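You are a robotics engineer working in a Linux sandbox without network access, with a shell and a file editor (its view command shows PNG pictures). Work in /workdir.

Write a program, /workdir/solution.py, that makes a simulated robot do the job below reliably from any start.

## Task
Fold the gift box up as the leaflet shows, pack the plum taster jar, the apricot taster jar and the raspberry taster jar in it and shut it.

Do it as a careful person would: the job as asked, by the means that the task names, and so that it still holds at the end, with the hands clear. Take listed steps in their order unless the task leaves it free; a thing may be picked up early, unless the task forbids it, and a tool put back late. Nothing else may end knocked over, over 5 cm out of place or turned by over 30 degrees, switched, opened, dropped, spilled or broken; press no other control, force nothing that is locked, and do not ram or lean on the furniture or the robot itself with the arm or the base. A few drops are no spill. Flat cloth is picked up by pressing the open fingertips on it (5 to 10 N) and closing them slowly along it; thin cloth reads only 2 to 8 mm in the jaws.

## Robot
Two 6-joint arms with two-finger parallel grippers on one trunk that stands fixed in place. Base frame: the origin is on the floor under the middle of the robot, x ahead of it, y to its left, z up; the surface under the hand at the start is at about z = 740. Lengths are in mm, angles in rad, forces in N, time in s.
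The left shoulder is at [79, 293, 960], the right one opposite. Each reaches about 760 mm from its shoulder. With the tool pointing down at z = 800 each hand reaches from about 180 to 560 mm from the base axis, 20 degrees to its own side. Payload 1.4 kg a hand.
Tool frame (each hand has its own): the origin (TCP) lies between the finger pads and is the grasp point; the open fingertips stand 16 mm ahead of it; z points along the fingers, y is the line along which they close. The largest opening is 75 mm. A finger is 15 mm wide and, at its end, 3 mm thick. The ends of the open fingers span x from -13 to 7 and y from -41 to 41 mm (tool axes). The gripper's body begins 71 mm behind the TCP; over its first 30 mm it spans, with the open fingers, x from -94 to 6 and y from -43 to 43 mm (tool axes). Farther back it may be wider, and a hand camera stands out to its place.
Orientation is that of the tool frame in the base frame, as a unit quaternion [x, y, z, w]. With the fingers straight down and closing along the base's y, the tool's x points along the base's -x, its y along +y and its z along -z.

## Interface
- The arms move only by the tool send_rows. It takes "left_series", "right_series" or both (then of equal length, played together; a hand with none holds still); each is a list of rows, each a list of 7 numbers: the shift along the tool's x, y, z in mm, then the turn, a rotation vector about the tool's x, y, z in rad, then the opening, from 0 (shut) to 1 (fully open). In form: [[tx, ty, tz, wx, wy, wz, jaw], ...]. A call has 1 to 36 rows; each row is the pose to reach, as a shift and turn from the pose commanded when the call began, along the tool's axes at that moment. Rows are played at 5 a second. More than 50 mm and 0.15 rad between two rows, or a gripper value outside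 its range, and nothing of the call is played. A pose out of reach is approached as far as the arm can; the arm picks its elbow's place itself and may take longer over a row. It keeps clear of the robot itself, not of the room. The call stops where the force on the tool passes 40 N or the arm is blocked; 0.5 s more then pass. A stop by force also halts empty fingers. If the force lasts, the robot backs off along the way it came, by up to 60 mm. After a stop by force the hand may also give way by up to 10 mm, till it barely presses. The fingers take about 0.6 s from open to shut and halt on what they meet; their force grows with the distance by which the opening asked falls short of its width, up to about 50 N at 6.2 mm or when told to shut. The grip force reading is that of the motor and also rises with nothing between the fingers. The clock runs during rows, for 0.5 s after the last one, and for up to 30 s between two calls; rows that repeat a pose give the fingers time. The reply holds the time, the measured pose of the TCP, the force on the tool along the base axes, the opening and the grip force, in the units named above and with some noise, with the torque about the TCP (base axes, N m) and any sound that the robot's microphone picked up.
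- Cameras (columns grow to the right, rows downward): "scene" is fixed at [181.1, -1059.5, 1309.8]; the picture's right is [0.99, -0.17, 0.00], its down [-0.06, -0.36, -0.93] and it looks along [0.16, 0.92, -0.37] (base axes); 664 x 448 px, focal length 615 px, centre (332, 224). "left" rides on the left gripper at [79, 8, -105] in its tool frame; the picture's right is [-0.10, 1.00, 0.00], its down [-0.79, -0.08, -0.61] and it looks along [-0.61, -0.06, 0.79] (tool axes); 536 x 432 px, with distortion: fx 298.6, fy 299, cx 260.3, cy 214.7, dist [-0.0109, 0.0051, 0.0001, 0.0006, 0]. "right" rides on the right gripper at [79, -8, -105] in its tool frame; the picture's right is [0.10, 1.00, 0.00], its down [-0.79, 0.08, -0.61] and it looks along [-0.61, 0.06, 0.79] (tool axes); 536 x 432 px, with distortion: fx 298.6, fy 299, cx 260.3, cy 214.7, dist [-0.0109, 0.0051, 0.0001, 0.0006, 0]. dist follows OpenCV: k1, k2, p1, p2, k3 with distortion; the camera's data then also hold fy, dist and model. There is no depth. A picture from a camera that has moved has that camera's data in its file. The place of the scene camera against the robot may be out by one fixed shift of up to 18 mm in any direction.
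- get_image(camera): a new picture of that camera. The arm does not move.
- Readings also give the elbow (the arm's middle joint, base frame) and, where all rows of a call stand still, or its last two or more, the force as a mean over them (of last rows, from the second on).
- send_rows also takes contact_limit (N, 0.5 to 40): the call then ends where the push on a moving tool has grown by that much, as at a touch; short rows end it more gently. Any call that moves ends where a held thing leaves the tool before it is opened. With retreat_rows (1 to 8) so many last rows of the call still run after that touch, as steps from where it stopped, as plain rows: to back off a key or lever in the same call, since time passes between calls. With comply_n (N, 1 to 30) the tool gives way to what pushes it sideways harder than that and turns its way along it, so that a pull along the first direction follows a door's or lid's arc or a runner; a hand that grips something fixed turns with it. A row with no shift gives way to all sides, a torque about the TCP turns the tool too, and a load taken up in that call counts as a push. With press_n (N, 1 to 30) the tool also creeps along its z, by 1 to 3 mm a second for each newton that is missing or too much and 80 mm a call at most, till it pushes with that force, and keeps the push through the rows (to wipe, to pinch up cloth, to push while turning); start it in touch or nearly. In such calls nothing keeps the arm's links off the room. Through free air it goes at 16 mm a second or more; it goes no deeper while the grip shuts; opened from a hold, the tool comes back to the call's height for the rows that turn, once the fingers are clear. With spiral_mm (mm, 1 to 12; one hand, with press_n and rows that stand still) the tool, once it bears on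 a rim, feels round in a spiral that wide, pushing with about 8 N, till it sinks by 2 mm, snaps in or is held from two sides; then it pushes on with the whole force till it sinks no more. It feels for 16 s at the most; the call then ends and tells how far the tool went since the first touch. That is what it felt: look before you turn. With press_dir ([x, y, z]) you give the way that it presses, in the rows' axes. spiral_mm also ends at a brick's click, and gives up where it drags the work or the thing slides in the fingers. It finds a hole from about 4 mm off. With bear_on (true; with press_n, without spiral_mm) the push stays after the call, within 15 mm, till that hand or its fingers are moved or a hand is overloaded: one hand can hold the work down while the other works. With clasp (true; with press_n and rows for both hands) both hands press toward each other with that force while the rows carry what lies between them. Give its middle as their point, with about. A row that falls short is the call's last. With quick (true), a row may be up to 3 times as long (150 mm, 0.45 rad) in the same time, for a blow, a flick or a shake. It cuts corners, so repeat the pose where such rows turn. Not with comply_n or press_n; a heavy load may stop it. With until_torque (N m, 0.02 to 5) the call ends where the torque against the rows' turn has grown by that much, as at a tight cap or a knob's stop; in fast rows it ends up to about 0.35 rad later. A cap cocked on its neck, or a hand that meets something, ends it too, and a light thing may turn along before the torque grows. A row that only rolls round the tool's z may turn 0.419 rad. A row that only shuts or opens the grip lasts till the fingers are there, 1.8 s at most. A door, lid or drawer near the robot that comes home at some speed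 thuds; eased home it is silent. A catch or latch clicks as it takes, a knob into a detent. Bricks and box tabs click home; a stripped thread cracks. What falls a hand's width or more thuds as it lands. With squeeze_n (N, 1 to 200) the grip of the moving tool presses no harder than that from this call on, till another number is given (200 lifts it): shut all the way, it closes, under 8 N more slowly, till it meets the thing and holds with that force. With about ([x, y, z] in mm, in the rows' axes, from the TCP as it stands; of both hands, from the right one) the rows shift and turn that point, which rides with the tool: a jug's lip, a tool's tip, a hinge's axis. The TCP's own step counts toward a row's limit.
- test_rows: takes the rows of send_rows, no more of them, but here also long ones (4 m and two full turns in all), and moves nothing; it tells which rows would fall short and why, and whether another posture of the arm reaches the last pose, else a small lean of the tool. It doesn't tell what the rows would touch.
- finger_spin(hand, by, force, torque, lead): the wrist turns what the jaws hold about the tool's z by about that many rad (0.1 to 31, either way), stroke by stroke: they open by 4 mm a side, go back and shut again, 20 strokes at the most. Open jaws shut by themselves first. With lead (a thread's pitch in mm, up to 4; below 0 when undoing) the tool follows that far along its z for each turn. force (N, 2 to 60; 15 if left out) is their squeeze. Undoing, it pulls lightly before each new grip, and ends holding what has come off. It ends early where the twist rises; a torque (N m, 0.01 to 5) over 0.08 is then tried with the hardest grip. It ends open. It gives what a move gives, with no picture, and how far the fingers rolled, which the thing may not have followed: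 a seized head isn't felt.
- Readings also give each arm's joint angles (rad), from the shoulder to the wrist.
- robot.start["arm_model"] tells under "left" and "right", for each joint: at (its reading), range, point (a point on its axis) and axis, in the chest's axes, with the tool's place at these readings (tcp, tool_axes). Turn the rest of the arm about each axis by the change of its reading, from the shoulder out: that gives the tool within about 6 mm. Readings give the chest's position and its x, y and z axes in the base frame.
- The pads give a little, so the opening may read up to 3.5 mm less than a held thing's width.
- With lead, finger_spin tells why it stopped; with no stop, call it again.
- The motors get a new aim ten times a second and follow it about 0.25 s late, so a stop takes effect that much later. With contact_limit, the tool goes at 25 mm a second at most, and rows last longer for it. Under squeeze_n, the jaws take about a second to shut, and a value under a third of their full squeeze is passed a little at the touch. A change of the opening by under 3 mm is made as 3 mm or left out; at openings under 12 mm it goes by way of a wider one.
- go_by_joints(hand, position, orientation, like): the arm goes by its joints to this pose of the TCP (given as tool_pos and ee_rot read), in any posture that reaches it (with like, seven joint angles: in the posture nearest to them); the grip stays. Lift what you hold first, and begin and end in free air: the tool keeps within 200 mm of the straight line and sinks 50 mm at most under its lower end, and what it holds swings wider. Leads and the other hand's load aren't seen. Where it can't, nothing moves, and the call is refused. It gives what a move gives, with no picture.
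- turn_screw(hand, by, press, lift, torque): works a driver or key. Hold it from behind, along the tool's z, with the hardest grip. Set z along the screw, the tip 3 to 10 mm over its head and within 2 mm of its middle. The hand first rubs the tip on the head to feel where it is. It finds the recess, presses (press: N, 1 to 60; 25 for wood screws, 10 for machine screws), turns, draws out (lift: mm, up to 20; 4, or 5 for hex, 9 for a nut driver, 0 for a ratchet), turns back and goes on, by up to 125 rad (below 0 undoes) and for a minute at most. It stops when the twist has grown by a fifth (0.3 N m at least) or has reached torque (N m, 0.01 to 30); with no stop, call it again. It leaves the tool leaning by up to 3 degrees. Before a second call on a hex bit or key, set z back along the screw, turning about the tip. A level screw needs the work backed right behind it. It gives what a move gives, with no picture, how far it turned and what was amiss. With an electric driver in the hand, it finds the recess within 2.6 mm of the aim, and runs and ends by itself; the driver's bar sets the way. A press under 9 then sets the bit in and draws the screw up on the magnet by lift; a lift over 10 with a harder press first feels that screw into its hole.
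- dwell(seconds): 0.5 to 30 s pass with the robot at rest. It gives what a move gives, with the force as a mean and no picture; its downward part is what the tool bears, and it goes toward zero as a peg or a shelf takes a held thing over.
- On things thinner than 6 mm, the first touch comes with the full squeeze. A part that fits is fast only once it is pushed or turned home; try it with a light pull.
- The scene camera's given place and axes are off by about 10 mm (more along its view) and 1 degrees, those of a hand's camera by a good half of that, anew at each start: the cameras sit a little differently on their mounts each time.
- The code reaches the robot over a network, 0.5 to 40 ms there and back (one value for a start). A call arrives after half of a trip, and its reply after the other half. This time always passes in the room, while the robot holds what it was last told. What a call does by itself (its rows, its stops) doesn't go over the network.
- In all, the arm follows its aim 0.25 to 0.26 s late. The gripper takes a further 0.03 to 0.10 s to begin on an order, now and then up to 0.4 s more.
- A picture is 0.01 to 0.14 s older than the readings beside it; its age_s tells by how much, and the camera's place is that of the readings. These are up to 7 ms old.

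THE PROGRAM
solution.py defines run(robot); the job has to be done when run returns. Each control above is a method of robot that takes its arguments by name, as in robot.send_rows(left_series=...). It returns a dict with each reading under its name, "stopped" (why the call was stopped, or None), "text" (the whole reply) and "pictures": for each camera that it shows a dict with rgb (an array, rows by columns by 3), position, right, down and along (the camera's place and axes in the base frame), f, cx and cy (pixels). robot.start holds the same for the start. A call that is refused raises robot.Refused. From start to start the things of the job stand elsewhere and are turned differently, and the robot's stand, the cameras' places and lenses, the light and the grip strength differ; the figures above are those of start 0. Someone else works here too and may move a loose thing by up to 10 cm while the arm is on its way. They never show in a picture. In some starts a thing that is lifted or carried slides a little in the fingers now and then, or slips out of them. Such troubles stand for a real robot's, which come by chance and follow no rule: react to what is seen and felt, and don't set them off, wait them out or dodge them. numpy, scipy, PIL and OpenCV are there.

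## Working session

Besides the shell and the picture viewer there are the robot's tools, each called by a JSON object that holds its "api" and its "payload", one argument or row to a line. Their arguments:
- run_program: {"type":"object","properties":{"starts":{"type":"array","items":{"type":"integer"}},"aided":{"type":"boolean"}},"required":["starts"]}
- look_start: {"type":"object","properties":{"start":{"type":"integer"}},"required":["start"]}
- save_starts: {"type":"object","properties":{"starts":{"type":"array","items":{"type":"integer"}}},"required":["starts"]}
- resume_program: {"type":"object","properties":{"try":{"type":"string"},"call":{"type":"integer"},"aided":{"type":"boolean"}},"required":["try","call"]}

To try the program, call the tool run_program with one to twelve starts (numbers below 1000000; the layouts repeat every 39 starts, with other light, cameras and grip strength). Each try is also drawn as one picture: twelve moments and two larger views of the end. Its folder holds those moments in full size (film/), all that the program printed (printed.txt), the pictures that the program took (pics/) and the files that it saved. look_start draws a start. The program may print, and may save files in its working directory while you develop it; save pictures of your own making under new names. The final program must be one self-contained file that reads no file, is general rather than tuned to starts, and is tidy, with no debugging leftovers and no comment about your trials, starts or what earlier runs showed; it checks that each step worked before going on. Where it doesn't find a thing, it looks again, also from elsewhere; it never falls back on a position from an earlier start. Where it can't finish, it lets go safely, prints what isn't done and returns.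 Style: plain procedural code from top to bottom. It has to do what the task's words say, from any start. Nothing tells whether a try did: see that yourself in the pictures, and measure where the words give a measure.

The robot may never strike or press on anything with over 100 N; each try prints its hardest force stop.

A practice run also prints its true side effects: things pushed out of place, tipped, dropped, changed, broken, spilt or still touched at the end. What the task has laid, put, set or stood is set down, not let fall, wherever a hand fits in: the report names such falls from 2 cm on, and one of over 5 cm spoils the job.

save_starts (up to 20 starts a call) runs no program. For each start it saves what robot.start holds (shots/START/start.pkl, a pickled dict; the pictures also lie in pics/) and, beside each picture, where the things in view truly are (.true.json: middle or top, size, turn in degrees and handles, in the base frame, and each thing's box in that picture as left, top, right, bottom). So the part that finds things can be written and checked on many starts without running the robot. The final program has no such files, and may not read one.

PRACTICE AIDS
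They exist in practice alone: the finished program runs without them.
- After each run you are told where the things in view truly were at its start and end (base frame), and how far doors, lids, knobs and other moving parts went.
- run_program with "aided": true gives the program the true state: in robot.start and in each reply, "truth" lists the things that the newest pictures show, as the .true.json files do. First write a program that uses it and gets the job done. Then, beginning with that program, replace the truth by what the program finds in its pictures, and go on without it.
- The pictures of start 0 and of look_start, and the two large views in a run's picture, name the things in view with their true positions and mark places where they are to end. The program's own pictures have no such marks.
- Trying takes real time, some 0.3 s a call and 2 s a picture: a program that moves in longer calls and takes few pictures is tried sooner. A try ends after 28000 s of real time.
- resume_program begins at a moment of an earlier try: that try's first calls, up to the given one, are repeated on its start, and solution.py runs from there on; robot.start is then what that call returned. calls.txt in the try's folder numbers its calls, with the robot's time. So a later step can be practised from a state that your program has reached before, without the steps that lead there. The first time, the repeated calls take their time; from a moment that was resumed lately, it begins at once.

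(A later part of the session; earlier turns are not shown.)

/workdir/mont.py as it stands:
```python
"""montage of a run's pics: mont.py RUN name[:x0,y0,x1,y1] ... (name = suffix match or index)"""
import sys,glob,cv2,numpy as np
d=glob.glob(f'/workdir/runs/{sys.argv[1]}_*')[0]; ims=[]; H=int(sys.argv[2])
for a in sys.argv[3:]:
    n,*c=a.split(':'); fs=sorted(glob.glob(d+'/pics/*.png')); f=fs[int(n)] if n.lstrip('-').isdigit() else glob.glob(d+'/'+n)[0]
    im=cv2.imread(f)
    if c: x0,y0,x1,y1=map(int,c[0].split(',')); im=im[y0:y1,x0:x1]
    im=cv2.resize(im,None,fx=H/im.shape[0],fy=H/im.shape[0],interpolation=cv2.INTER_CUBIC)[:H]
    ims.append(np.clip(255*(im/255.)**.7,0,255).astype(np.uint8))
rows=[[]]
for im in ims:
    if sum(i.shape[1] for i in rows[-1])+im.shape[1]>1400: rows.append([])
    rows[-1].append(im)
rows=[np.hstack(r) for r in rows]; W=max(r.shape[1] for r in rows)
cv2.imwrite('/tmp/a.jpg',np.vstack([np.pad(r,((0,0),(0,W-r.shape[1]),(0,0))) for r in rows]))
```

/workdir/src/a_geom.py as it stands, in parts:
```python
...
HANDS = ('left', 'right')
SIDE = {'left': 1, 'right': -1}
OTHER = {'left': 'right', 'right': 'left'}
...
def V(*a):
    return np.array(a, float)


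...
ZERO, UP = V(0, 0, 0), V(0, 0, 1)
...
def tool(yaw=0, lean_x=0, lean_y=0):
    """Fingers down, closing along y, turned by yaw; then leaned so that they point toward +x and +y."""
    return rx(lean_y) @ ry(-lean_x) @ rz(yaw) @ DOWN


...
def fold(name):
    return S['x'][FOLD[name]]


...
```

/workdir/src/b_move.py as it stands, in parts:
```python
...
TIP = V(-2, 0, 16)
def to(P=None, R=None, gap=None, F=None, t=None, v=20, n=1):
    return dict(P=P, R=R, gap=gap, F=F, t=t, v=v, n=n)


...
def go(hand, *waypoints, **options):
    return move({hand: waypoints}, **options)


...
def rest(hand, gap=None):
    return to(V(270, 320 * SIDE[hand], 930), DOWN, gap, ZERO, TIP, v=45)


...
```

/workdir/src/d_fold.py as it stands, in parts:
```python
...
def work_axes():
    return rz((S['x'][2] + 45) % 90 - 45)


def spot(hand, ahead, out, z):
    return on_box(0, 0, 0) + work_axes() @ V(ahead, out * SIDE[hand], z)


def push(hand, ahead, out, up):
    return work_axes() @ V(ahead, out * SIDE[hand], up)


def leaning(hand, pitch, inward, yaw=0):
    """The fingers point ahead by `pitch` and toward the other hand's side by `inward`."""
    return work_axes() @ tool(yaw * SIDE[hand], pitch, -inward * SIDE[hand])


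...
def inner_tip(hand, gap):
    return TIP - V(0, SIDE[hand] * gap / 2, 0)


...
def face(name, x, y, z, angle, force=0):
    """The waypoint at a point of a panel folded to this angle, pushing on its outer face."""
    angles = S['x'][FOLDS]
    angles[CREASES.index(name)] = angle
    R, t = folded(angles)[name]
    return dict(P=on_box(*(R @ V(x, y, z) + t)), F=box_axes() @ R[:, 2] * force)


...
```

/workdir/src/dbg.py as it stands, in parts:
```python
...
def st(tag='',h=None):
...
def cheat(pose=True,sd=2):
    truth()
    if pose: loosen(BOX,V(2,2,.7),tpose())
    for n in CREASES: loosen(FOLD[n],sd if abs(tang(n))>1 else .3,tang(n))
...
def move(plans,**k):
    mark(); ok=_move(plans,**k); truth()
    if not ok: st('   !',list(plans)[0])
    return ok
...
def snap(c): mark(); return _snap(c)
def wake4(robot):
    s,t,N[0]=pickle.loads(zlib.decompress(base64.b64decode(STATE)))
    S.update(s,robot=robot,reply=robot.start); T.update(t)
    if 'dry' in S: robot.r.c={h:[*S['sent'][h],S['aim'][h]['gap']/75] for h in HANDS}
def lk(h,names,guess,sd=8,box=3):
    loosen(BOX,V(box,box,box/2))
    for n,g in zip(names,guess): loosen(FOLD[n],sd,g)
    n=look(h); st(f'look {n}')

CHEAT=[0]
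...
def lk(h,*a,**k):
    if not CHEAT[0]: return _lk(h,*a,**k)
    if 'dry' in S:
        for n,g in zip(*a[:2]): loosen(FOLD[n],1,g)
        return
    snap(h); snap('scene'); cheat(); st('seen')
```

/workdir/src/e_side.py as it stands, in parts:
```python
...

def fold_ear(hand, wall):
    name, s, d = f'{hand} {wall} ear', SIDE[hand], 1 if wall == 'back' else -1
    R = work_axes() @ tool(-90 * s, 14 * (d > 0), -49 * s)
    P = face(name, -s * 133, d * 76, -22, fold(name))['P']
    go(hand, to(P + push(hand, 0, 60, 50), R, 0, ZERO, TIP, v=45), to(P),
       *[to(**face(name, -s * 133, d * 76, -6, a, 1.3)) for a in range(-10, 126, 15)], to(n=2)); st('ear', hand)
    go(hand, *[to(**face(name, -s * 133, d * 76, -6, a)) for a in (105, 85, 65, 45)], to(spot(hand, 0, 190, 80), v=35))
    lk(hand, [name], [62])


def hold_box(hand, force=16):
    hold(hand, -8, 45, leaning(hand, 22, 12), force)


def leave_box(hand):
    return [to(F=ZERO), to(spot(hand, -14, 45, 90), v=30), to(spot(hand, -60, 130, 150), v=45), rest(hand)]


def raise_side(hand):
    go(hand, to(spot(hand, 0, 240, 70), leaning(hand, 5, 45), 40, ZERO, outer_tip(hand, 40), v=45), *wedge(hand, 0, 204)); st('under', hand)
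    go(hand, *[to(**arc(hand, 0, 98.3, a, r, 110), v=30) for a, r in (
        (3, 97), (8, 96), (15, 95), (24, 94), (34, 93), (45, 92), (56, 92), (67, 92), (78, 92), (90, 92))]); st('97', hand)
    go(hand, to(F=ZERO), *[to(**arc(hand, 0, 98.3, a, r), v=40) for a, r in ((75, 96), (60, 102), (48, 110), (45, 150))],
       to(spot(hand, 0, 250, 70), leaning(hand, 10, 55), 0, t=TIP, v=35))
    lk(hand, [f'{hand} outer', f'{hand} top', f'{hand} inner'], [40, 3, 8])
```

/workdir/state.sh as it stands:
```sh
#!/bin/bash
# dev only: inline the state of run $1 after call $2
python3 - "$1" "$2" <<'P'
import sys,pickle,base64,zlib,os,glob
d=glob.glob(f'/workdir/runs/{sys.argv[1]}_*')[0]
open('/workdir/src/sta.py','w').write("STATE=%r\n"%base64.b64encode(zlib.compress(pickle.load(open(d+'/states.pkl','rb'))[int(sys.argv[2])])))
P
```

View /tmp/a.png

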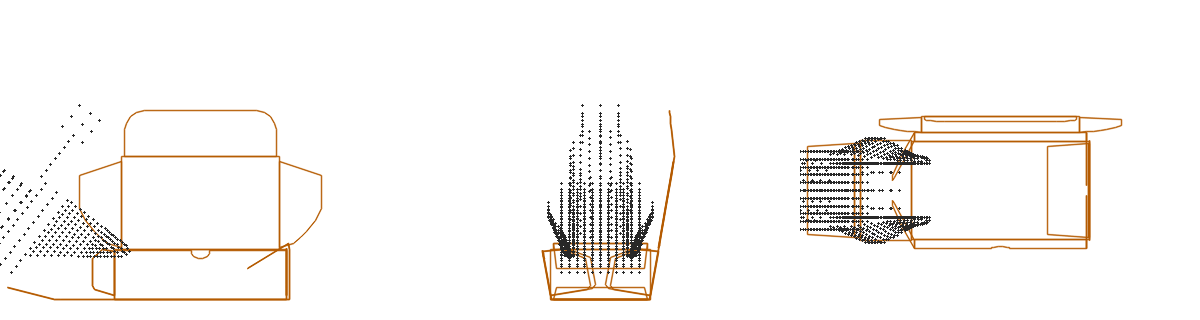

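```bash
cd /workdir; cat > src/x9.py <<'E'
EDGE=V(-19,0,-3)
def draw_walls_in(hand):
    R=work_axes()@tool(90*SIDE[hand],0,-52*SIDE[hand])
    go(hand,to(F=ZERO),to(spot(hand,-14,45,90),v=30),to(spot(hand,-40,130,130),v=45),to(spot(hand,-5,130,100),R,70,t=EDGE,v=45),to(spot(hand,0,106,66)),to()); st('above',hand); snap('scene'); snap(hand)
    go(hand,to(spot(hand,0,106,46),v=5),to(F=-5*UP)); st('on',hand); snap('scene')
    go(hand,*[to(spot(hand,0,104,44),gap=g) for g in (64,58,52,46,40,34,30)],to(F=-9*UP),to()); st('in',hand); snap('scene'); snap(hand)
def job(robot):
    wake4(robot); CHEAT[0]=1
    draw_walls_in('left')
    h='right'; o='left'; pitch=22
    A=lambda x,z,gap,lean,fx=0,fz=0,**k:to(spot(h,-3,x,z),leaning(h,pitch,lean),gap,push(h,0,fx,fz),inner_tip(h,gap),**k)
    go(h,A(62,32,46,0,1,-3),A(72,24,34,0,0,-3)); st('c',h); snap('scene'); snap(h)
    go(h,A(82,20,22,0,0,-3),A(88,18,14,0),to(n=2),squeeze_n=25); st('d',h); snap('scene'); snap(h)
    go(h,to(spot(h,-3,95,18),gap=0,t=TIP),to(n=4),squeeze_n=40); st('e',h); snap('scene'); snap(h)
    go(h,to(F=-12*UP),to(n=3)); st('f',h); snap('scene'); snap(h)
E
./state.sh 042 131; ./mk2 d_fold e_side dbg sta x9; python3 dry2.py 10 431 -30 -92 -c
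```

```text
  touch [('job', 856), ('draw_walls_in', 851)] l base:tip+
   !! [('job', 856), ('draw_walls_in', 851), ('f', 747)] {'gap': 4.69} (14, 14)
  touch [('job', 856), ('draw_walls_in', 852)] l lfe:fing+ lbe:fing-
  touch [('job', 856), ('draw_walls_in', 853)] l lfe:fing+ lbe:fing-
  touch [('job', 859)] r ro:tip- rt:fing- ri:fing- rfe:fing-
  touch [('job', 860)] r rfe:fing-,tip- ro:fing-,tip- rt:fing- ri:fing-
  touch [('job', 861)] r rfe:tip- ro:tip- rt:fing- ri:fing-
  touch [('job', 862)] r rfe:tip- ro:tip- rt:fing- ri:fing-
time 16
```

{"api": "resume_program", "payload": {
  "try": "042_start10",
  "call": 131,
  "aided": true
}}

```text
start 10: the program ran to its end; ended at 298 s after 20 calls; force stops 0; side effects: gift box right side is still touched; gift box right inner is still touched; gift box left front ear is still touched; gift box lid is still touched; gift box left back ear is still touched; picture: runs/043_start10/film.png
truly, at the start (base frame, mm): gift box middle [369.0, -13.0, 741.0], turned -93.0 degrees; plum taster jar middle [291.0, 211.0, 758.0], turned 40.0 degrees; gift box inside top [373.0, -13.0, 743.0], turned -93.0 degrees; apricot taster jar middle [475.0, 266.0, 758.0], turned 54.0 degrees; raspberry taster jar middle [398.0, -356.0, 758.0], turned 122.0 degrees; gift box right wall top middle [360.0, -169.0, 741.0], turned to 0.0 degrees (shut 90.0, open 0.0); gift box right inner wall middle [358.0, -199.0, 741.0], turned to 0.0 degrees (shut 90.0, open 0.0); gift box left inner wall middle [381.0, 174.0, 741.0], turned to 0.0 degrees (shut 90.0, open 0.0); gift box right outer wall middle [362.0, -138.0, 741.0], turned to -0.0 degrees (shut 90.0, open 0.0); gift box left wall top middle [379.0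, 144.0, 741.0], turned to 0.0 degrees (shut 90.0, open 0.0); gift box left outer wall middle [377.0, 113.0, 741.0], turned to -0.0 degrees (shut 90.0, open 0.0); gift box right front ear middle [282.0, -126.0, 741.0], turned to -0.0 degrees (shut 90.0, open 0.0); gift box left front ear middle [297.0, 111.0, 741.0], turned to -0.0 degrees (shut 90.0, open 0.0); gift box right back ear middle [442.0, -136.0, 741.0], turned to 0.0 degrees (shut 90.0, open 0.0); gift box left back ear middle [457.0, 101.0, 741.0], turned to 0.0 degrees (shut 90.0, open 0.0); gift box right lid wing middle [525.0, -129.0, 741.0], turned to 0.0 degrees (shut 90.0, open 0.0)
truly, at the end (base frame, mm): gift box middle [433.0, -36.0, 741.0], turned -92.0 degrees; plum taster jar middle [340.0, 496.0, 758.0], turned 40.0 degrees; gift box inside top [437.0, -37.0, 743.0], turned -92.0 degrees; apricot taster jar middle [341.0, 400.0, 758.0], turned 54.0 degrees; raspberry taster jar middle [398.0, -356.0, 758.0], turned 122.0 degrees; gift box right inner wall middle [429.0, -125.0, 774.0], turned to 124.3 degrees (shut 90.0, open 0.0); gift box right outer wall middle [429.0, -134.0, 769.0], turned to 90.5 degrees (shut 90.0, open 0.0); gift box right wall top middle [429.0, -131.0, 799.0], turned to 46.9 degrees (shut 90.0, open 0.0); gift box right front ear middle [392.0, -130.0, 772.0], turned to 89.8 degrees (shut 90.0, open 0.0); gift box left back ear middle [472.0, 71.0, 767.0], turned to 52.1 degrees (shut 90.0, open 0.0); gift box left front ear middle [397.0, 73.0, 772.0], turned to 56.8 degrees (shut 90.0, open 0.0); gift box left outer wall middle [438.0, 90.0, 742.0], turned to 0.3 degrees (shut 90.0, open 0.0); gift box left lid wing middle [493.0, 68.0, 850.0], turned to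 0.3 degrees (shut 90.0, open 0.0); gift box left wall top middle [440.0, 120.0, 742.0], turned to 0.9 degrees (shut 90.0, open 0.0); gift box right lid wing middle [484.0, -146.0, 850.0], turned to -1.5 degrees (shut 90.0, open 0.0); gift box left inner wall middle [441.0, 150.0, 749.0], turned to 13.6 degrees (shut 90.0, open 0.0)
truly, parts that move: gift box right wall top turns from 90 (shut) to 0 (open) degrees: 0 at the start, 0 to 46.9 on the way, 46.9 at the end; gift box right inner wall turns from 90 (shut) to 0 (open) degrees: 0 at the start, 0 to 126.5 on the way, 124.3 at the end; gift box left inner wall turns from 90 (shut) to 0 (open) degrees: 0 at the start, 0 to 13.6 on the way, 13.6 at the end; gift box right outer wall turns from 90 (shut) to 0 (open) degrees: -0 at the start, -0 to 90.5 on the way, 90.5 at the end; gift box left wall top turns from 90 (shut) to 0 (open) degrees: 0 at the start, 0 to 1 on the way, 0.9 at the end; gift box left outer wall turns from 90 (shut) to 0 (open) degrees: -0 at the start, -0 to 0.4 on the way, 0.3 at the end; gift box right front ear turns from 90 (shut) to 0 (open) degrees: -0 at the start, -10.3 to 120.4 on the way, 89.8 at the end; gift box left front ear turns from 90 (shut) to 0 (open) degrees: -0 at the start, -10.3 to 125 on the way, 56.8 at the end
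#132 above tip[-105.6   -0.4   67.2] err[ 0.4 -0.4  1.2] rot[0.3 0.3 0.2] op70.0 box[431. -30. -92.] t0 de[0. 0. 0.] front=70 back?67 tuck?17 lfe=63 lbe=62 li?14 rfe=89(82) rbe=89(81) ro=88(72) rt=10(1) ri=112(18)
#135 on tip[-104.7    2.7   53.6] err[1.3 2.7 7.6] rot[ 0.4 -0.7 -0. ] op69.5 box[431. -31. -93.] t0 de[0. 1. 1.] front=71 back?67 tuck?17 lfe=64 lbe=62 li?14 rfe=89(82) rbe=88(81) ro=88(72) rt=10(1) ri=112(18)
#137 in tip[-106.1    2.3   44.3] err[-2.1  2.3  0.3] rot[0.3 0.2 0.2] op29.1 box[432. -32. -93.] t0 de[-1.  2.  1.] front?71 back?67 tuck?17 lfe=61 lbe=60 li?14 rfe=88(82) rbe=89(81) ro=86(72) rt=9(1) ri=113(18)
#140 c tip[70.1 -2.4 28.5] err[-1.9  0.6  4.5] rot[ 0.1  0.7 -0.1] op33.2 box[433. -36. -93.] t0 de[-2.  6.  1.] front?71 back?67 tuck?17 lfe=58(63) lbe=53(62) li?14 rfe=90(82) rbe=90(81) rw=-2 ro=90(72) rt=14(1) ri=126(18)
#143 d tip[84.1 -1.4 28.2] err[-3.9  1.6 10.2] rot[ 0.6  1.1 -0.2] op26.4 box[433. -36. -93.] t0 de[-2.  6.  1.] front=75(71) back?67 tuck?17 lfe=58(63) lbe=53(62) li?14 rfe=90(82) rbe?90(81) rw=-2 ro=90(72) rt=25(1) ri=124(18)
#146 e tip[93.6 -1.1 28.1] err[-1.4  1.9 10.1] rot[ 0.6  0.5 -0.5] op19.6 box[433. -36. -92.] t0 de[-2.  6.  0.] front?75(71) back?67 tuck?17 lfe=57(63) lbe=52(62) li=14 rfe=90(82) rbe?90(81) rw=-2 ro=90(72) rt=34(1) ri=124(18)
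#149 f tip[95.8 -3.6 22.6] err[ 0.8 -0.6  4.6] rot[-0.   0.6 -0.6] op12.6 box[433. -36. -92.] t0 de[-2.  6.  0.] front?75(71) back?67 tuck?17 lfe=57(63) lbe=52(62) li=14 rfe=90(82) rbe?90(81) rw=-2 ro=90(72) rt=47(1) ri=124(18)
```

```bash
cd /workdir; ls runs/043_start10/pics/*.png | wc -l; python3 mont.py 043 340 0:250,170,520,400 2:250,170,520,400 3:250,170,520,400 1 4 6 8 10 12
```

```text
13
```

View /tmp/a.jpg

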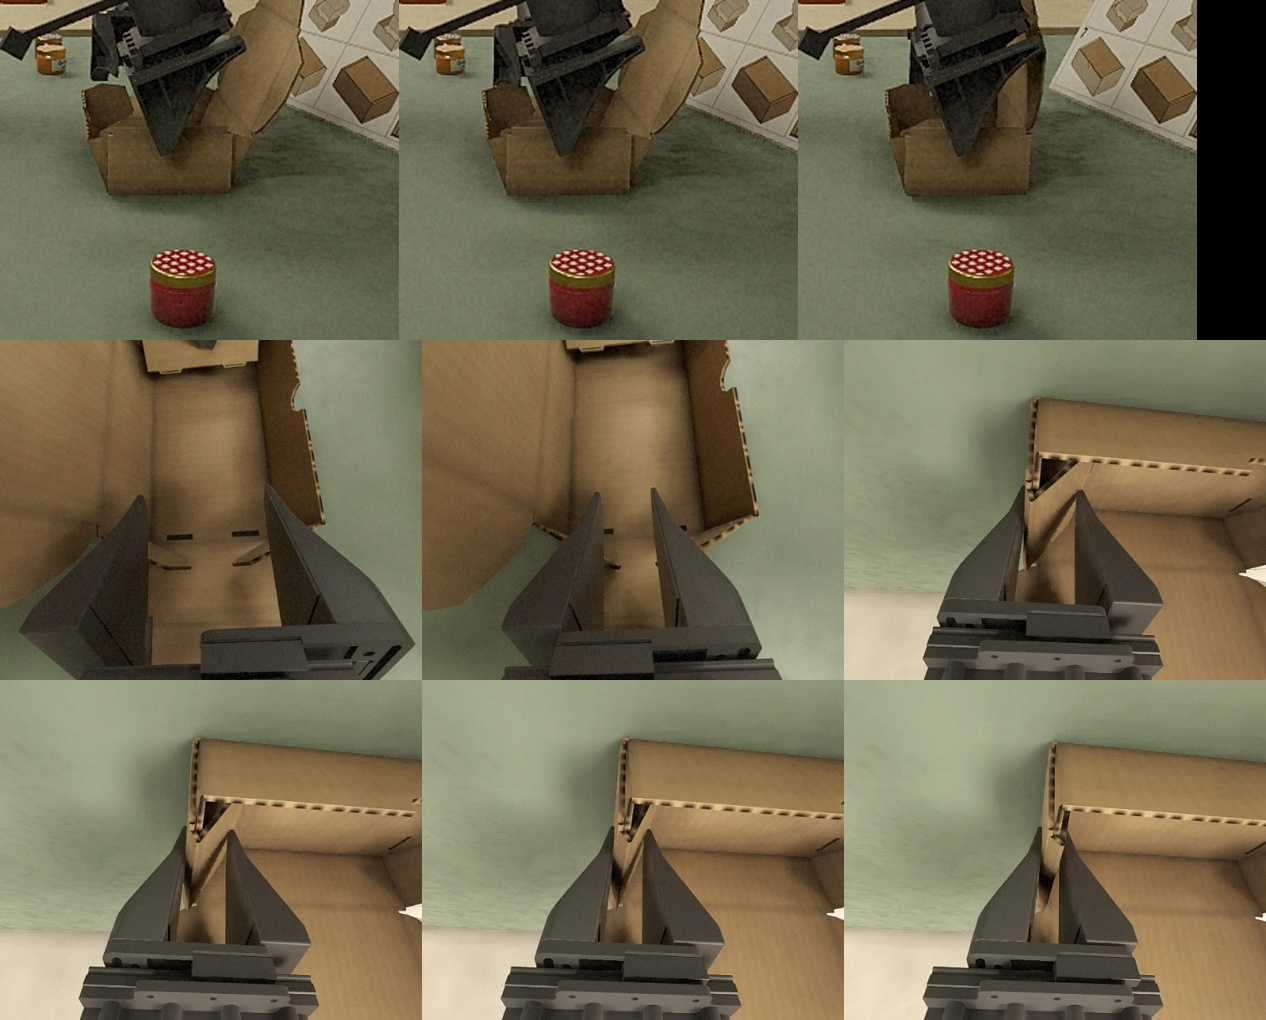

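```bash
cd /workdir; python3 - <<'E'
s=open('src/e_side.py').read()
a=s.index('def fold_ear'); b=s.index('def hold_box')
s=s[:a]+'''def fold_ear(hand, wall):
    name, s, d = f'{hand} {wall} ear', SIDE[hand], 1 if wall == 'back' else -1

    def sweep(a, force):
        tilt = max(0, a - 100) * .2 * d + 12 * (d > 0)
        return to(**face(name, -s * 133, d * (76 - max(0, a - 90) / 10), -6, a, force), R=work_axes() @ tool(-90 * s, tilt, -49 * s))

    P = face(name, -s * 133, d * 76, -22, fold(name))['P']
    go(hand, to(P + push(hand, 0, 60, 50), sweep(0, 0)['R'], 0, ZERO, TIP, v=45), to(P),
       *[sweep(a, 1.4) for a in range(-10, 171, 15)], to(n=2)); st('ear', hand)
    go(hand, *[sweep(a, 0) for a in (145, 125, 105, 85, 65)], to(spot(hand, 0, 190, 80), v=35))
    lk(hand, [name], [82])


'''+s[b:]
open('src/e_side.py','w').write(s)
E
cat > src/x9.py <<'E'
EDGE=V(-19,0,-3)
def draw_walls_in(hand):
    R=work_axes()@tool(90*SIDE[hand],0,-52*SIDE[hand])
    go(hand,to(F=ZERO),to(spot(hand,-14,50,90),v=30),to(spot(hand,-40,150,130),v=45),to(spot(hand,-5,130,100),R,72,t=EDGE,v=45),to(spot(hand,0,99,66)),to()); st('above',hand); snap('scene'); snap(hand)
    go(hand,to(spot(hand,0,99,48),v=5),to(F=-5*UP)); st('on',hand)
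    go(hand,*[to(spot(hand,0,99,46),gap=g) for g in (66,60,54,48,42,38)],to(F=-7*UP),to()); st('in',hand); snap('scene'); snap(hand)
    go(hand,to(F=ZERO),to(spot(hand,0,110,80))); snap('scene'); snap(hand); st('off',hand)
def job(robot):
    wake4(robot); CHEAT[0]=1; snap('scene'); cheat(); go('right',rest('right'))
    for h in HANDS:
        o=OTHER[h]
        hold_box(o)
        fold_ear(h,'front'); fold_ear(h,'back')
        if h=='left': move({o:leave_box(o),h:[rest(h)]})
    raise_side('right')
    h='right'; o='left'; pitch=22
    A=lambda x,z,gap,lean,fx=0,fz=0,**k:to(spot(h,-3,x,z),leaning(h,pitch,lean),gap,push(h,0,fx,fz),inner_tip(h,gap),**k)
    go(h,A(180,35,0,58,v=30),A(168,46,0,58),A(157,66,0,52,-.7,.7),A(141,84,0,45,-.9,.5),A(122,95,20,35,-1,.2),A(103,99,50,22,-1.2,0)); st('90',h); snap('scene')
    go(h,A(86,97,54,16,-1.5,-.5),A(72,90,54,12,-1.5,-1.2),A(62,78,54,8,-1,-2),A(57,62,54,4,0,-2.5),A(57,53,54,3,0,-2.5)); st('b',h); snap('scene'); snap(h)
    draw_walls_in('left')
    go(h,A(57,46,52,2,.5,-3),A(62,32,46,0,1,-3),A(72,24,34,0,0,-3)); st('c',h); snap('scene'); snap(h)
    go(h,A(82,20,22,0,0,-5),A(88,18,14,0),to(n=2),squeeze_n=25); st('d',h); snap('scene'); snap(h)
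    go(h,to(spot(h,-3,95,18),gap=0,t=TIP),to(n=4),squeeze_n=40); st('e',h); snap('scene'); snap(h)
    go(h,to(F=-12*UP),to(n=3)); st('f',h); snap('scene'); snap(h)
E
./state.sh 041 100; ./mk2 d_fold e_side dbg sta x9; python3 dry2.py 10 427 -28 -92 -c
```

```text
  touch [('job', 863), ('hold_box', 718)] r base:tip+,tip-
  touch [('job', 864), ('fold_ear', 711)] l lfe:tip+,tip-
  touch [('job', 864), ('fold_ear', 711)] l lbe:fing-,tip+,tip- lfe:fing- li:cam
  touch [('job', 864), ('fold_ear', 713)] l lfe:fing-
  touch [('job', 865)] r base:tip+,tip-
  touch [('job', 863), ('hold_box', 718)] l base:tip+
  touch [('job', 864), ('fold_ear', 711)] r rfe:tip+,tip-
  touch [('job', 864), ('fold_ear', 711)] r rbe:fing+,tip+,tip- rfe:fing+ ri:cam
  touch [('job', 864), ('fold_ear', 713)] r rfe:fing+
  touch [('job', 866), ('raise_side', 726)] r ri:tip-
  touch [('job', 866), ('raise_side', 727)] r ri:tip-
  touch [('job', 869)] r ri:fing+,fing-,tip+,tip-
  touch [('job', 871), ('draw_walls_in', 855)] l base:tip+
   !! [('job', 871), ('draw_walls_in', 855), ('f', 751)] {'gap': 10.37} (14, 14)
  touch [('job', 871), ('draw_walls_in', 856)] l lfe:fing+ lbe:fing-
  touch [('job', 871), ('draw_walls_in', 857)] l lfe:fing+ lbe:fing-
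  touch [('job', 871), ('draw_walls_in', 858)] l lfe:fing+ lbe:fing-
  touch [('job', 872)] r rfe:tip-
  touch [('job', 873)] r rfe:tip-
  touch [('job', 874)] r rfe:tip-
  touch [('job', 875)] r rfe:tip-
time 79
```

{"api": "resume_program", "payload": {
  "try": "041_start10",
  "call": 100,
  "aided": true
}}

```text
start 10: the program ran to its end; ended at 303 s after 53 calls; force stops 0; side effects: gift box right side is still touched; gift box right inner is still touched; gift box left dust is still touched; picture: runs/044_start10/film.png
truly, at the start (base frame, mm): gift box middle [369.0, -13.0, 741.0], turned -93.0 degrees; plum taster jar middle [291.0, 211.0, 758.0], turned 40.0 degrees; gift box inside top [373.0, -13.0, 743.0], turned -93.0 degrees; apricot taster jar middle [475.0, 266.0, 758.0], turned 54.0 degrees; raspberry taster jar middle [398.0, -356.0, 758.0], turned 122.0 degrees; gift box right wall top middle [360.0, -169.0, 741.0], turned to 0.0 degrees (shut 90.0, open 0.0); gift box right inner wall middle [358.0, -199.0, 741.0], turned to 0.0 degrees (shut 90.0, open 0.0); gift box left inner wall middle [381.0, 174.0, 741.0], turned to 0.0 degrees (shut 90.0, open 0.0); gift box right outer wall middle [362.0, -138.0, 741.0], turned to -0.0 degrees (shut 90.0, open 0.0); gift box left wall top middle [379.0, 144.0, 741.0], turned to 0.0 degrees (shut 90.0, open 0.0); gift box left outer wall middle [377.0, 113.0, 741.0], turned to -0.0 degrees (shut 90.0, open 0.0); gift box right front ear middle [282.0, -126.0, 741.0], turned to -0.0 degrees (shut 90.0, open 0.0); gift box left front ear middle [297.0, 111.0, 741.0], turned to -0.0 degrees (shut 90.0, open 0.0); gift box right back ear middle [442.0, -136.0, 741.0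], turned to 0.0 degrees (shut 90.0, open 0.0); gift box left back ear middle [457.0, 101.0, 741.0], turned to 0.0 degrees (shut 90.0, open 0.0); gift box right lid wing middle [525.0, -129.0, 741.0], turned to 0.0 degrees (shut 90.0, open 0.0)
truly, at the end (base frame, mm): gift box middle [430.0, -40.0, 742.0], turned -92.0 degrees; plum taster jar middle [340.0, 496.0, 758.0], turned 40.0 degrees; gift box inside top [434.0, -40.0, 744.0], turned -92.0 degrees; apricot taster jar middle [341.0, 400.0, 758.0], turned 54.0 degrees; raspberry taster jar middle [398.0, -356.0, 758.0], turned 122.0 degrees; gift box right outer wall middle [426.0, -138.0, 769.0], turned to 90.5 degrees (shut 90.0, open 0.0); gift box right front ear middle [394.0, -134.0, 769.0], turned to 89.9 degrees (shut 90.0, open 0.0); gift box right inner wall middle [427.0, -132.0, 773.0], turned to 120.7 degrees (shut 90.0, open 0.0); gift box right wall top middle [427.0, -135.0, 798.0], turned to 58.7 degrees (shut 90.0, open 0.0); gift box right back ear middle [460.0, -136.0, 770.0], turned to 89.9 degrees (shut 90.0, open 0.0); gift box left lid wing middle [487.0, 57.0, 852.0], turned to 49.7 degrees (shut 90.0, open 0.0); gift box left front ear middle [402.0, 59.0, 770.0], turned to 83.0 degrees (shut 90.0, open 0.0); gift box left back ear middle [468.0, 55.0, 771.0], turned to 85.1 degrees (shut 90.0, open 0.0); gift box left outer wall middle [435.0, 86.0, 743.0], turned to 0.0 degrees (shut 90.0, open 0.0); gift box front wall middle [375.0, -38.0, 769.0], turned to 86.4 degrees (shut 90.0, open 0.0); gift box left wall top middle [437.0, 117.0, 743.0], turned to 0.7 degrees (shut 90.0, open 0.0)
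truly, parts that move: gift box right wall top turns from 90 (shut) to 0 (open) degrees: 0 at the start, 0 to 58.7 on the way, 58.7 at the end; gift box right inner wall turns from 90 (shut) to 0 (open) degrees: 0 at the start, 0 to 135.5 on the way, 120.7 at the end; gift box left inner wall turns from 90 (shut) to 0 (open) degrees: 0 at the start, 0 to 13.6 on the way, 13.5 at the end; gift box right outer wall turns from 90 (shut) to 0 (open) degrees: -0 at the start, -0 to 90.5 on the way, 90.5 at the end; gift box left wall top turns from 90 (shut) to 0 (open) degrees: 0 at the start, 0 to 1 on the way, 0.7 at the end; gift box left outer wall turns from 90 (shut) to 0 (open) degrees: -0 at the start, -0 to -0 on the way, 0 at the end; gift box right front ear turns from 90 (shut) to 0 (open) degrees: -0 at the start, -10.3 to 168.2 on the way, 89.9 at the end; gift box left front ear turns from 90 (shut) to 0 (open) degrees: -0 at the start, -10.3 to 164.3 on the way, 83 at the end
=83 lbe=85 lw?57 li?14 rfe=87 rbe=82 ri=16
#123 97 tip[98.1 -1.5 95.4] err[-1.7 -1.5  1.9] rot[-0.2  0.4 -0.1] op40.3 box[430. -34. -92.] t0 de[0. 0. 0.] front=78 back=74 tuck?17 lfe=83 lbe=85 lw?57 li?14 rfe=87 rbe=84 ro=74(0) rt=8(1) ri=29(16)
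#126 seen box[430. -34. -92.] t0 de[0. 0. 0.] front=78 back=74 tuck?17 lfe=83 lbe=85 lw=50 li=14 rfe?87 rbe?84 ro?74 ri=18
#127 90 tip[ 99.2  -3.  102.2] err[-3.8 -0.   3.2] rot[0.  1.1 0.3] op50.3 box[430. -34. -92.] t0 de[0. 0. 0.] front=78 back=74 tuck?17 lfe=83 lbe=85 lw?50 li?14 rfe=87 rbe?84 ro=76 rt=6(1) ri=27(18)
#129 b tip[56.3 -2.8 53.2] err[-0.7  0.2  0.2] rot[ 0.1  0.2 -0. ] op54.4 box[430. -34. -92.] t0 de[0. 0. 0.] front=78 back=74 tuck?17 lfe=83 lbe=85 lw?50 li?14 rfe=90 rbe=90(84) ro=90(74) rt=17(1) ri=91(18)
#132 above tip[-99.6   0.7  66.4] err[-0.6  0.7  0.4] rot[-0.  0. -0.] op72.1 box[433. -35. -94.] t0 de[-3.  1.  2.] front=78 back?74 tuck?17 lfe=83 lbe=85 lw=51 li?14 rfe=89 rbe=89(84) ro=90(74) rt=15(1) ri=96(18)
#135 on tip[-98.2   6.3  54.4] err[0.8 6.3 6.4] rot[ 1.2 -0.5  0. ] op71.7 box[433. -35. -94.] t0 de[-3.  1.  2.] front=84(78) back?74 tuck?17 lfe=86 lbe=86 lw=51 li?14 rfe=89 rbe=89(84) ro=90(74) rt=15(1) ri=96(18)
#136 in tip[-99.2   4.7  48. ] err[-0.2  4.7  2. ] rot[ 1.4 -0.1  0. ] op38.1 box[433. -35. -94.] t0 de[-3.  1.  2.] front?84(78) back?74 tuck?17 lfe=84 lbe=87 lw=51 li?14 rfe=89 rbe=89(84) ro=89(74) rt=15(1) ri=96(18)
#141 off tip[-108.4    0.9   81. ] err[1.6 0.9 1. ] rot[-0.1 -0.2 -0. ] op38.2 box[433. -35. -94.] t0 de[-3.  1.  2.] front=86(78) back?74 tuck?17 lfe=83 lbe=85 lw=51 li?14 rfe=89 rbe=89(84) ro=89(74) rt=15(1) ri=96(18)
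#142 c tip[74.2 -9.4 18.4] err[ 2.2 -6.4 -5.6] rot[-1.2 -0.2  0.1] op32.1 box[428. -43. -93.] t0 de[2. 9. 1.] front=86(78) back?74 tuck?17 lfe=83 lbe=85 lw=51 li?14 rfe=90 rbe=90(84) ro=90(74) rt=13(1) ri=135(18)
#145 d tip[91.7 -7.3 13.9] err[ 3.7 -4.3 -4.1] rot[-0.6 -0.6  0. ] op16.0 box[429. -43. -92.] t1 de[1. 9. 0.] front=86(78) back?74 tuck?17 lfe=83 lbe=85 lw=49 li?14 rfe=90 rbe=90(84) ro=90(74) rt=42(1) ri=128(18)
#148 e tip[99.3 -6.1 13.5] err[ 4.3 -3.1 -4.5] rot[-0.4 -0.4 -0.3] op8.5 box[430. -40. -92.] t1 de[0. 6. 0.] front=86(78) back?74 tuck?17 lfe=83 lbe=85 lw=50 li?14 rfe=90 rbe=90(84) ro=90(74) rt=58(1) ri=122(18)
#151 f tip[ 98.3 -10.6   8.9] err[ 3.3 -7.6 -9.1] rot[-1.4 -0.2 -0.3] op8.5 box[430. -40. -92.] t0 de[0. 6. 0.] front=86(78) back?74 tuck?17 lfe=83 lbe=85 lw=50 li?14 rfe=90 rbe=90(84) ro=90(74) rt=59(1) ri=121(18)
```

```bash
cd /workdir; head -12 runs/044_start10/printed.txt | cut -c1-250; ls runs/044_start10/pics/*.png | wc -l; python3 mont.py 044 340 -12 -10 -9:250,170,520,400 -7 -5 -3 -1 -2:250,170,520,400
```

```text
#104 ear tip[-63.9 -44.4  15.5] err[-5.3 -3.6 -0.7] rot[-0.9  1.6  0.3] op0.0 box[430. -34. -92.] t0 de[-3.  6.  2.] front=75(87) back=80 tuck?17 lfe=164(-10) lbe=-13 li=14 rfe=-10 rbe=-12 ri?16
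#107 seen box[430. -34. -92.] t0 de[0. 0. 0.] front=75 back=80 tuck?17 lfe=84 lbe=-13 li=14 rfe=-10 rbe=-12 ri?16
#108 ear tip[-58.6  47.2  20.2] err[0.1 4.5 2.5] rot[ 0.9 -0.   0.3] op0.0 box[430. -34. -92.] t0 de[0. 0. 0.] front=75 back=72(80) tuck?17 lfe=83 lbe=167(-13) lw=57(0) li?14 rfe=-10 rbe=-12 ri?16
#111 seen box[430. -34. -92.] t0 de[0. 0. 0.] front=75 back=72 tuck?17 lfe=83 lbe=85 lw?57 li=14 rfe=-10 rbe=-12 ri?16
#114 ear tip[ 58.7 -48.3  19.3] err[-0.  -4.3  0.6] rot[-1.  -0.5  0.1] op0.0 box[430. -34. -92.] t0 de[0. 0. 0.] front=78 back=72 tuck?17 lfe=83 lbe=85 lw?57 li?14 rfe=168(-10) rbe=-12 ri=16
#117 seen box[430. -34. -92.] t0 de[0. 0. 0.] front=78 back=72 tuck?17 lfe=83 lbe=85 lw?57 li?14 rfe=87 rbe=-12 ri=16
#118 ear tip[61.1 46.2 18.9] err[ 2.4  1.1 -0.3] rot[ 0.5 -0.4 -0.4] op0.0 box[430. -34. -92.] t0 de[0. 0. 0.] front=78 back=74 tuck?17 lfe=83 lbe=85 lw?57 li?14 rfe=87 rbe=160(-12) ri?16
#121 seen box[430. -34. -92.] t0 de[0. 0. 0.] front=78 back=74 tuck?17 lfe=83 lbe=85 lw?57 li?14 rfe=87 rbe=82 ri=16
#122 under tip[198.8   1.7   2.4] err[2.8 1.7 0.9] rot[ 0.4 -0.2 -0.2] op40.3 box[430. -34. -92.] t0 de[0. 0. 0.] front=78 back=74 tuck?17 lfe=83 lbe=85 lw?57 li?14 rfe=87 rbe=82 ri=16
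#123 97 tip[98.1 -1.5 95.4] err[-1.7 -1.5  1.9] rot[-0.2  0.4 -0.1] op40.3 box[430. -34. -92.] t0 de[0. 0. 0.] front=78 back=74 tuck?17 lfe=83 lbe=85 lw?57 li?14 rfe=87 rbe=84 ro=74(0) rt=8(1) ri=29(16)
#126 seen box[430. -34. -92.] t0 de[0. 0. 0.] front=78 back=74 tuck?17 lfe=83 lbe=85 lw=50 li=14 rfe?87 rbe?84 ro?74 ri=18
#127 90 tip[ 99.2  -3.  102.2] err[-3.8 -0.   3.2] rot[0.  1.1 0.3] op50.3 box[430. -34. -92.] t0 de[0. 0. 0.] front=78 back=74 tuck?17 lfe=83 lbe=85 lw?50 li?14 rfe=87 rbe?84 ro=76 rt=6(1) ri=27(18)
29
```

View /tmp/a.jpg

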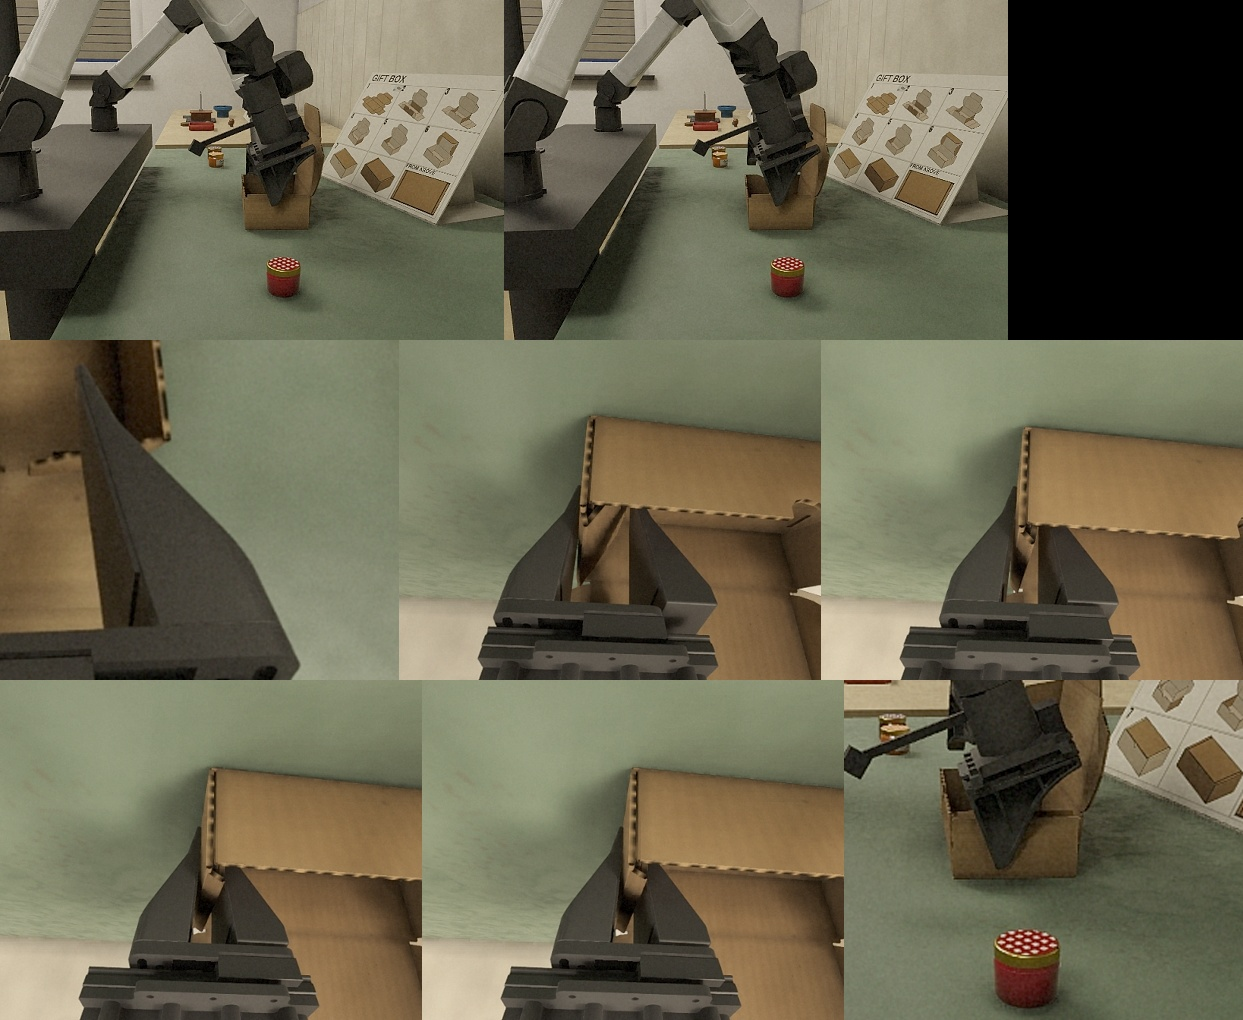

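```bash
cd /workdir; python3 - <<'E'
s=open('src/e_side.py').read()
a=s.index('def fold_ear'); b=s.index('def hold_box')
s=s[:a]+'''def fold_ear(hand, wall):
    name, s, d = f'{hand} {wall} ear', SIDE[hand], 1 if wall == 'back' else -1

    def sweep(a, force):
        tilt = max(0, a - 100) * .2 * d + 13 * (d > 0)
        return to(**face(name, -s * np.interp(a, (30, 90), (137, 133)), d * np.interp(a, (90, 170), (77, 68)), -6, a, force),
                  R=work_axes() @ tool(-90 * s, tilt, -s * np.interp(a, (40, 110), (53, 45))))

    P = face(name, -s * 137, d * 77, -22, fold(name))['P']
    go(hand, to(P + push(hand, 0, 60, 50), sweep(0, 0)['R'], 0, ZERO, TIP, v=45), to(P),
       *[sweep(a, 1.4) for a in range(-10, 171, 15)], to(n=2)); st('ear', hand)
    go(hand, *[sweep(a, 0) for a in (145, 125, 105, 85, 65)], to(spot(hand, 0, 190, 80), v=35))
    lk(hand, [name], [82])


def draw_walls_in(hand):
    """Sets the front and back walls upright: the fingers' edges press on both ears and draw them together."""
    R = work_axes() @ tool(90 * SIDE[hand], 0, -52 * SIDE[hand])
    go(hand, to(spot(hand, 0, 190, 110), leaning(hand, 10, 45)), to(spot(hand, 0, 150, 100), R, 70, t=V(-19, 0, -3), v=45), to(spot(hand, 0, 99, 70)), to())
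    go(hand, to(spot(hand, 0, 99, 50), v=5), to(F=-5 * UP),
       *[to(spot(hand, 0, 99, 47), gap=gap) for gap in (64, 58, 52, 46, 40)], to(F=-7 * UP), to()); st('in', hand)
    go(hand, to(F=ZERO), to(spot(hand, 0, 105, 80)), to(spot(hand, 0, 170, 100), v=35))
    lk(hand, ['front', 'back'], [86, 85])


'''+s[b:]
open('src/e_side.py','w').write(s)
E
cat > src/x9.py <<'E'
def roll(h):
    pitch=22
    A=lambda x,z,gap,lean,fx=0,fz=0,**k:to(spot(h,-3,x,z),leaning(h,pitch,lean),gap,push(h,0,fx,fz),inner_tip(h,gap),**k)
    go(h,A(175,25,0,62,v=30),A(162,33,0,62),A(153,48,0,60,-1,1),A(138,63,0,56,-1.2,.8),A(120,72,10,50,-1.4,.4),A(100,75,30,45,-1.8,0),to()); st('90',h); snap('scene')
    go(h,A(96,75,36,42,-5,-.5,n=3),to()); st('a1',h); snap('scene')
    go(h,A(86,73,42,36,-4,-2.2,n=2),to()); st('a2',h); snap('scene')
    go(h,A(77,67,48,28,-2,-3.5,n=2),to()); st('a3',h); snap('scene')
    go(h,A(72,55,52,18,0,-5,n=2),to()); st('a4',h); snap('scene')
    go(h,A(60,46,52,8,0,-3,n=2),A(60,36,50,2,.5,-3)); st('b',h); snap('scene'); snap(h)
    go(h,A(66,28,42,0,1,-3),A(75,22,32,0,0,-3)); st('c',h); snap('scene'); snap(h)
    go(h,A(84,19,20,0,0,-3),A(89,17,13,0),to(n=2),squeeze_n=25); st('d',h); snap('scene'); snap(h)
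    go(h,to(spot(h,-3,95,17),gap=0,t=TIP),to(n=4),squeeze_n=30); st('e',h); snap('scene'); snap(h)
def job(robot):
    wake4(robot); CHEAT[0]=1; snap('scene'); cheat(); go('right',rest('right'))
    for h in HANDS:
        o=OTHER[h]
        hold_box(o)
        fold_ear(h,'front'); fold_ear(h,'back')
        if h=='left': move({o:leave_box(o),h:[rest(h)]})
    draw_walls_in('right')
    raise_side('right')
    roll('right')
E
./state.sh 041 100; ./mk2 d_fold e_side dbg sta x9; python3 dry2.py 10 427 -28 -92 -c
```

```text
  touch [('job', 879), ('hold_box', 729)] r base:tip+,tip-
  touch [('job', 880), ('fold_ear', 712)] l lfe:tip+,tip-
  touch [('job', 880), ('fold_ear', 712)] l lbe:fing-,tip+,tip- lfe:fing-
  touch [('job', 880), ('fold_ear', 714)] l lfe:fing-
  touch [('job', 881)] r base:tip+,tip-
  touch [('job', 879), ('hold_box', 729)] l base:tip+
  touch [('job', 880), ('fold_ear', 712)] r rfe:tip+,tip-
  touch [('job', 880), ('fold_ear', 712)] r rbe:fing+,tip+,tip- rfe:fing+
  touch [('job', 880), ('fold_ear', 714)] r rfe:fing+
  touch [('job', 882), ('draw_walls_in', 722)] r rbe:fing+ rfe:fing-
  touch [('job', 882), ('draw_walls_in', 724)] r rfe:fing- rbe:fing+
  touch [('job', 883), ('raise_side', 737)] r ri:tip-
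  touch [('job', 883), ('raise_side', 738)] r ri:tip-
  touch [('job', 884), ('roll', 866)] r ri:fing+,fing-,tip+
  touch [('job', 884), ('roll', 867)] r ri:fing-
  touch [('job', 884), ('roll', 868)] r ri:fing-
  touch [('job', 884), ('roll', 869)] r ri:fing-
  touch [('job', 884), ('roll', 873)] r rfe:fing- rbe:fing-
  touch [('job', 884), ('roll', 874)] r rfe:tip- rbe:fing-
time 81
```

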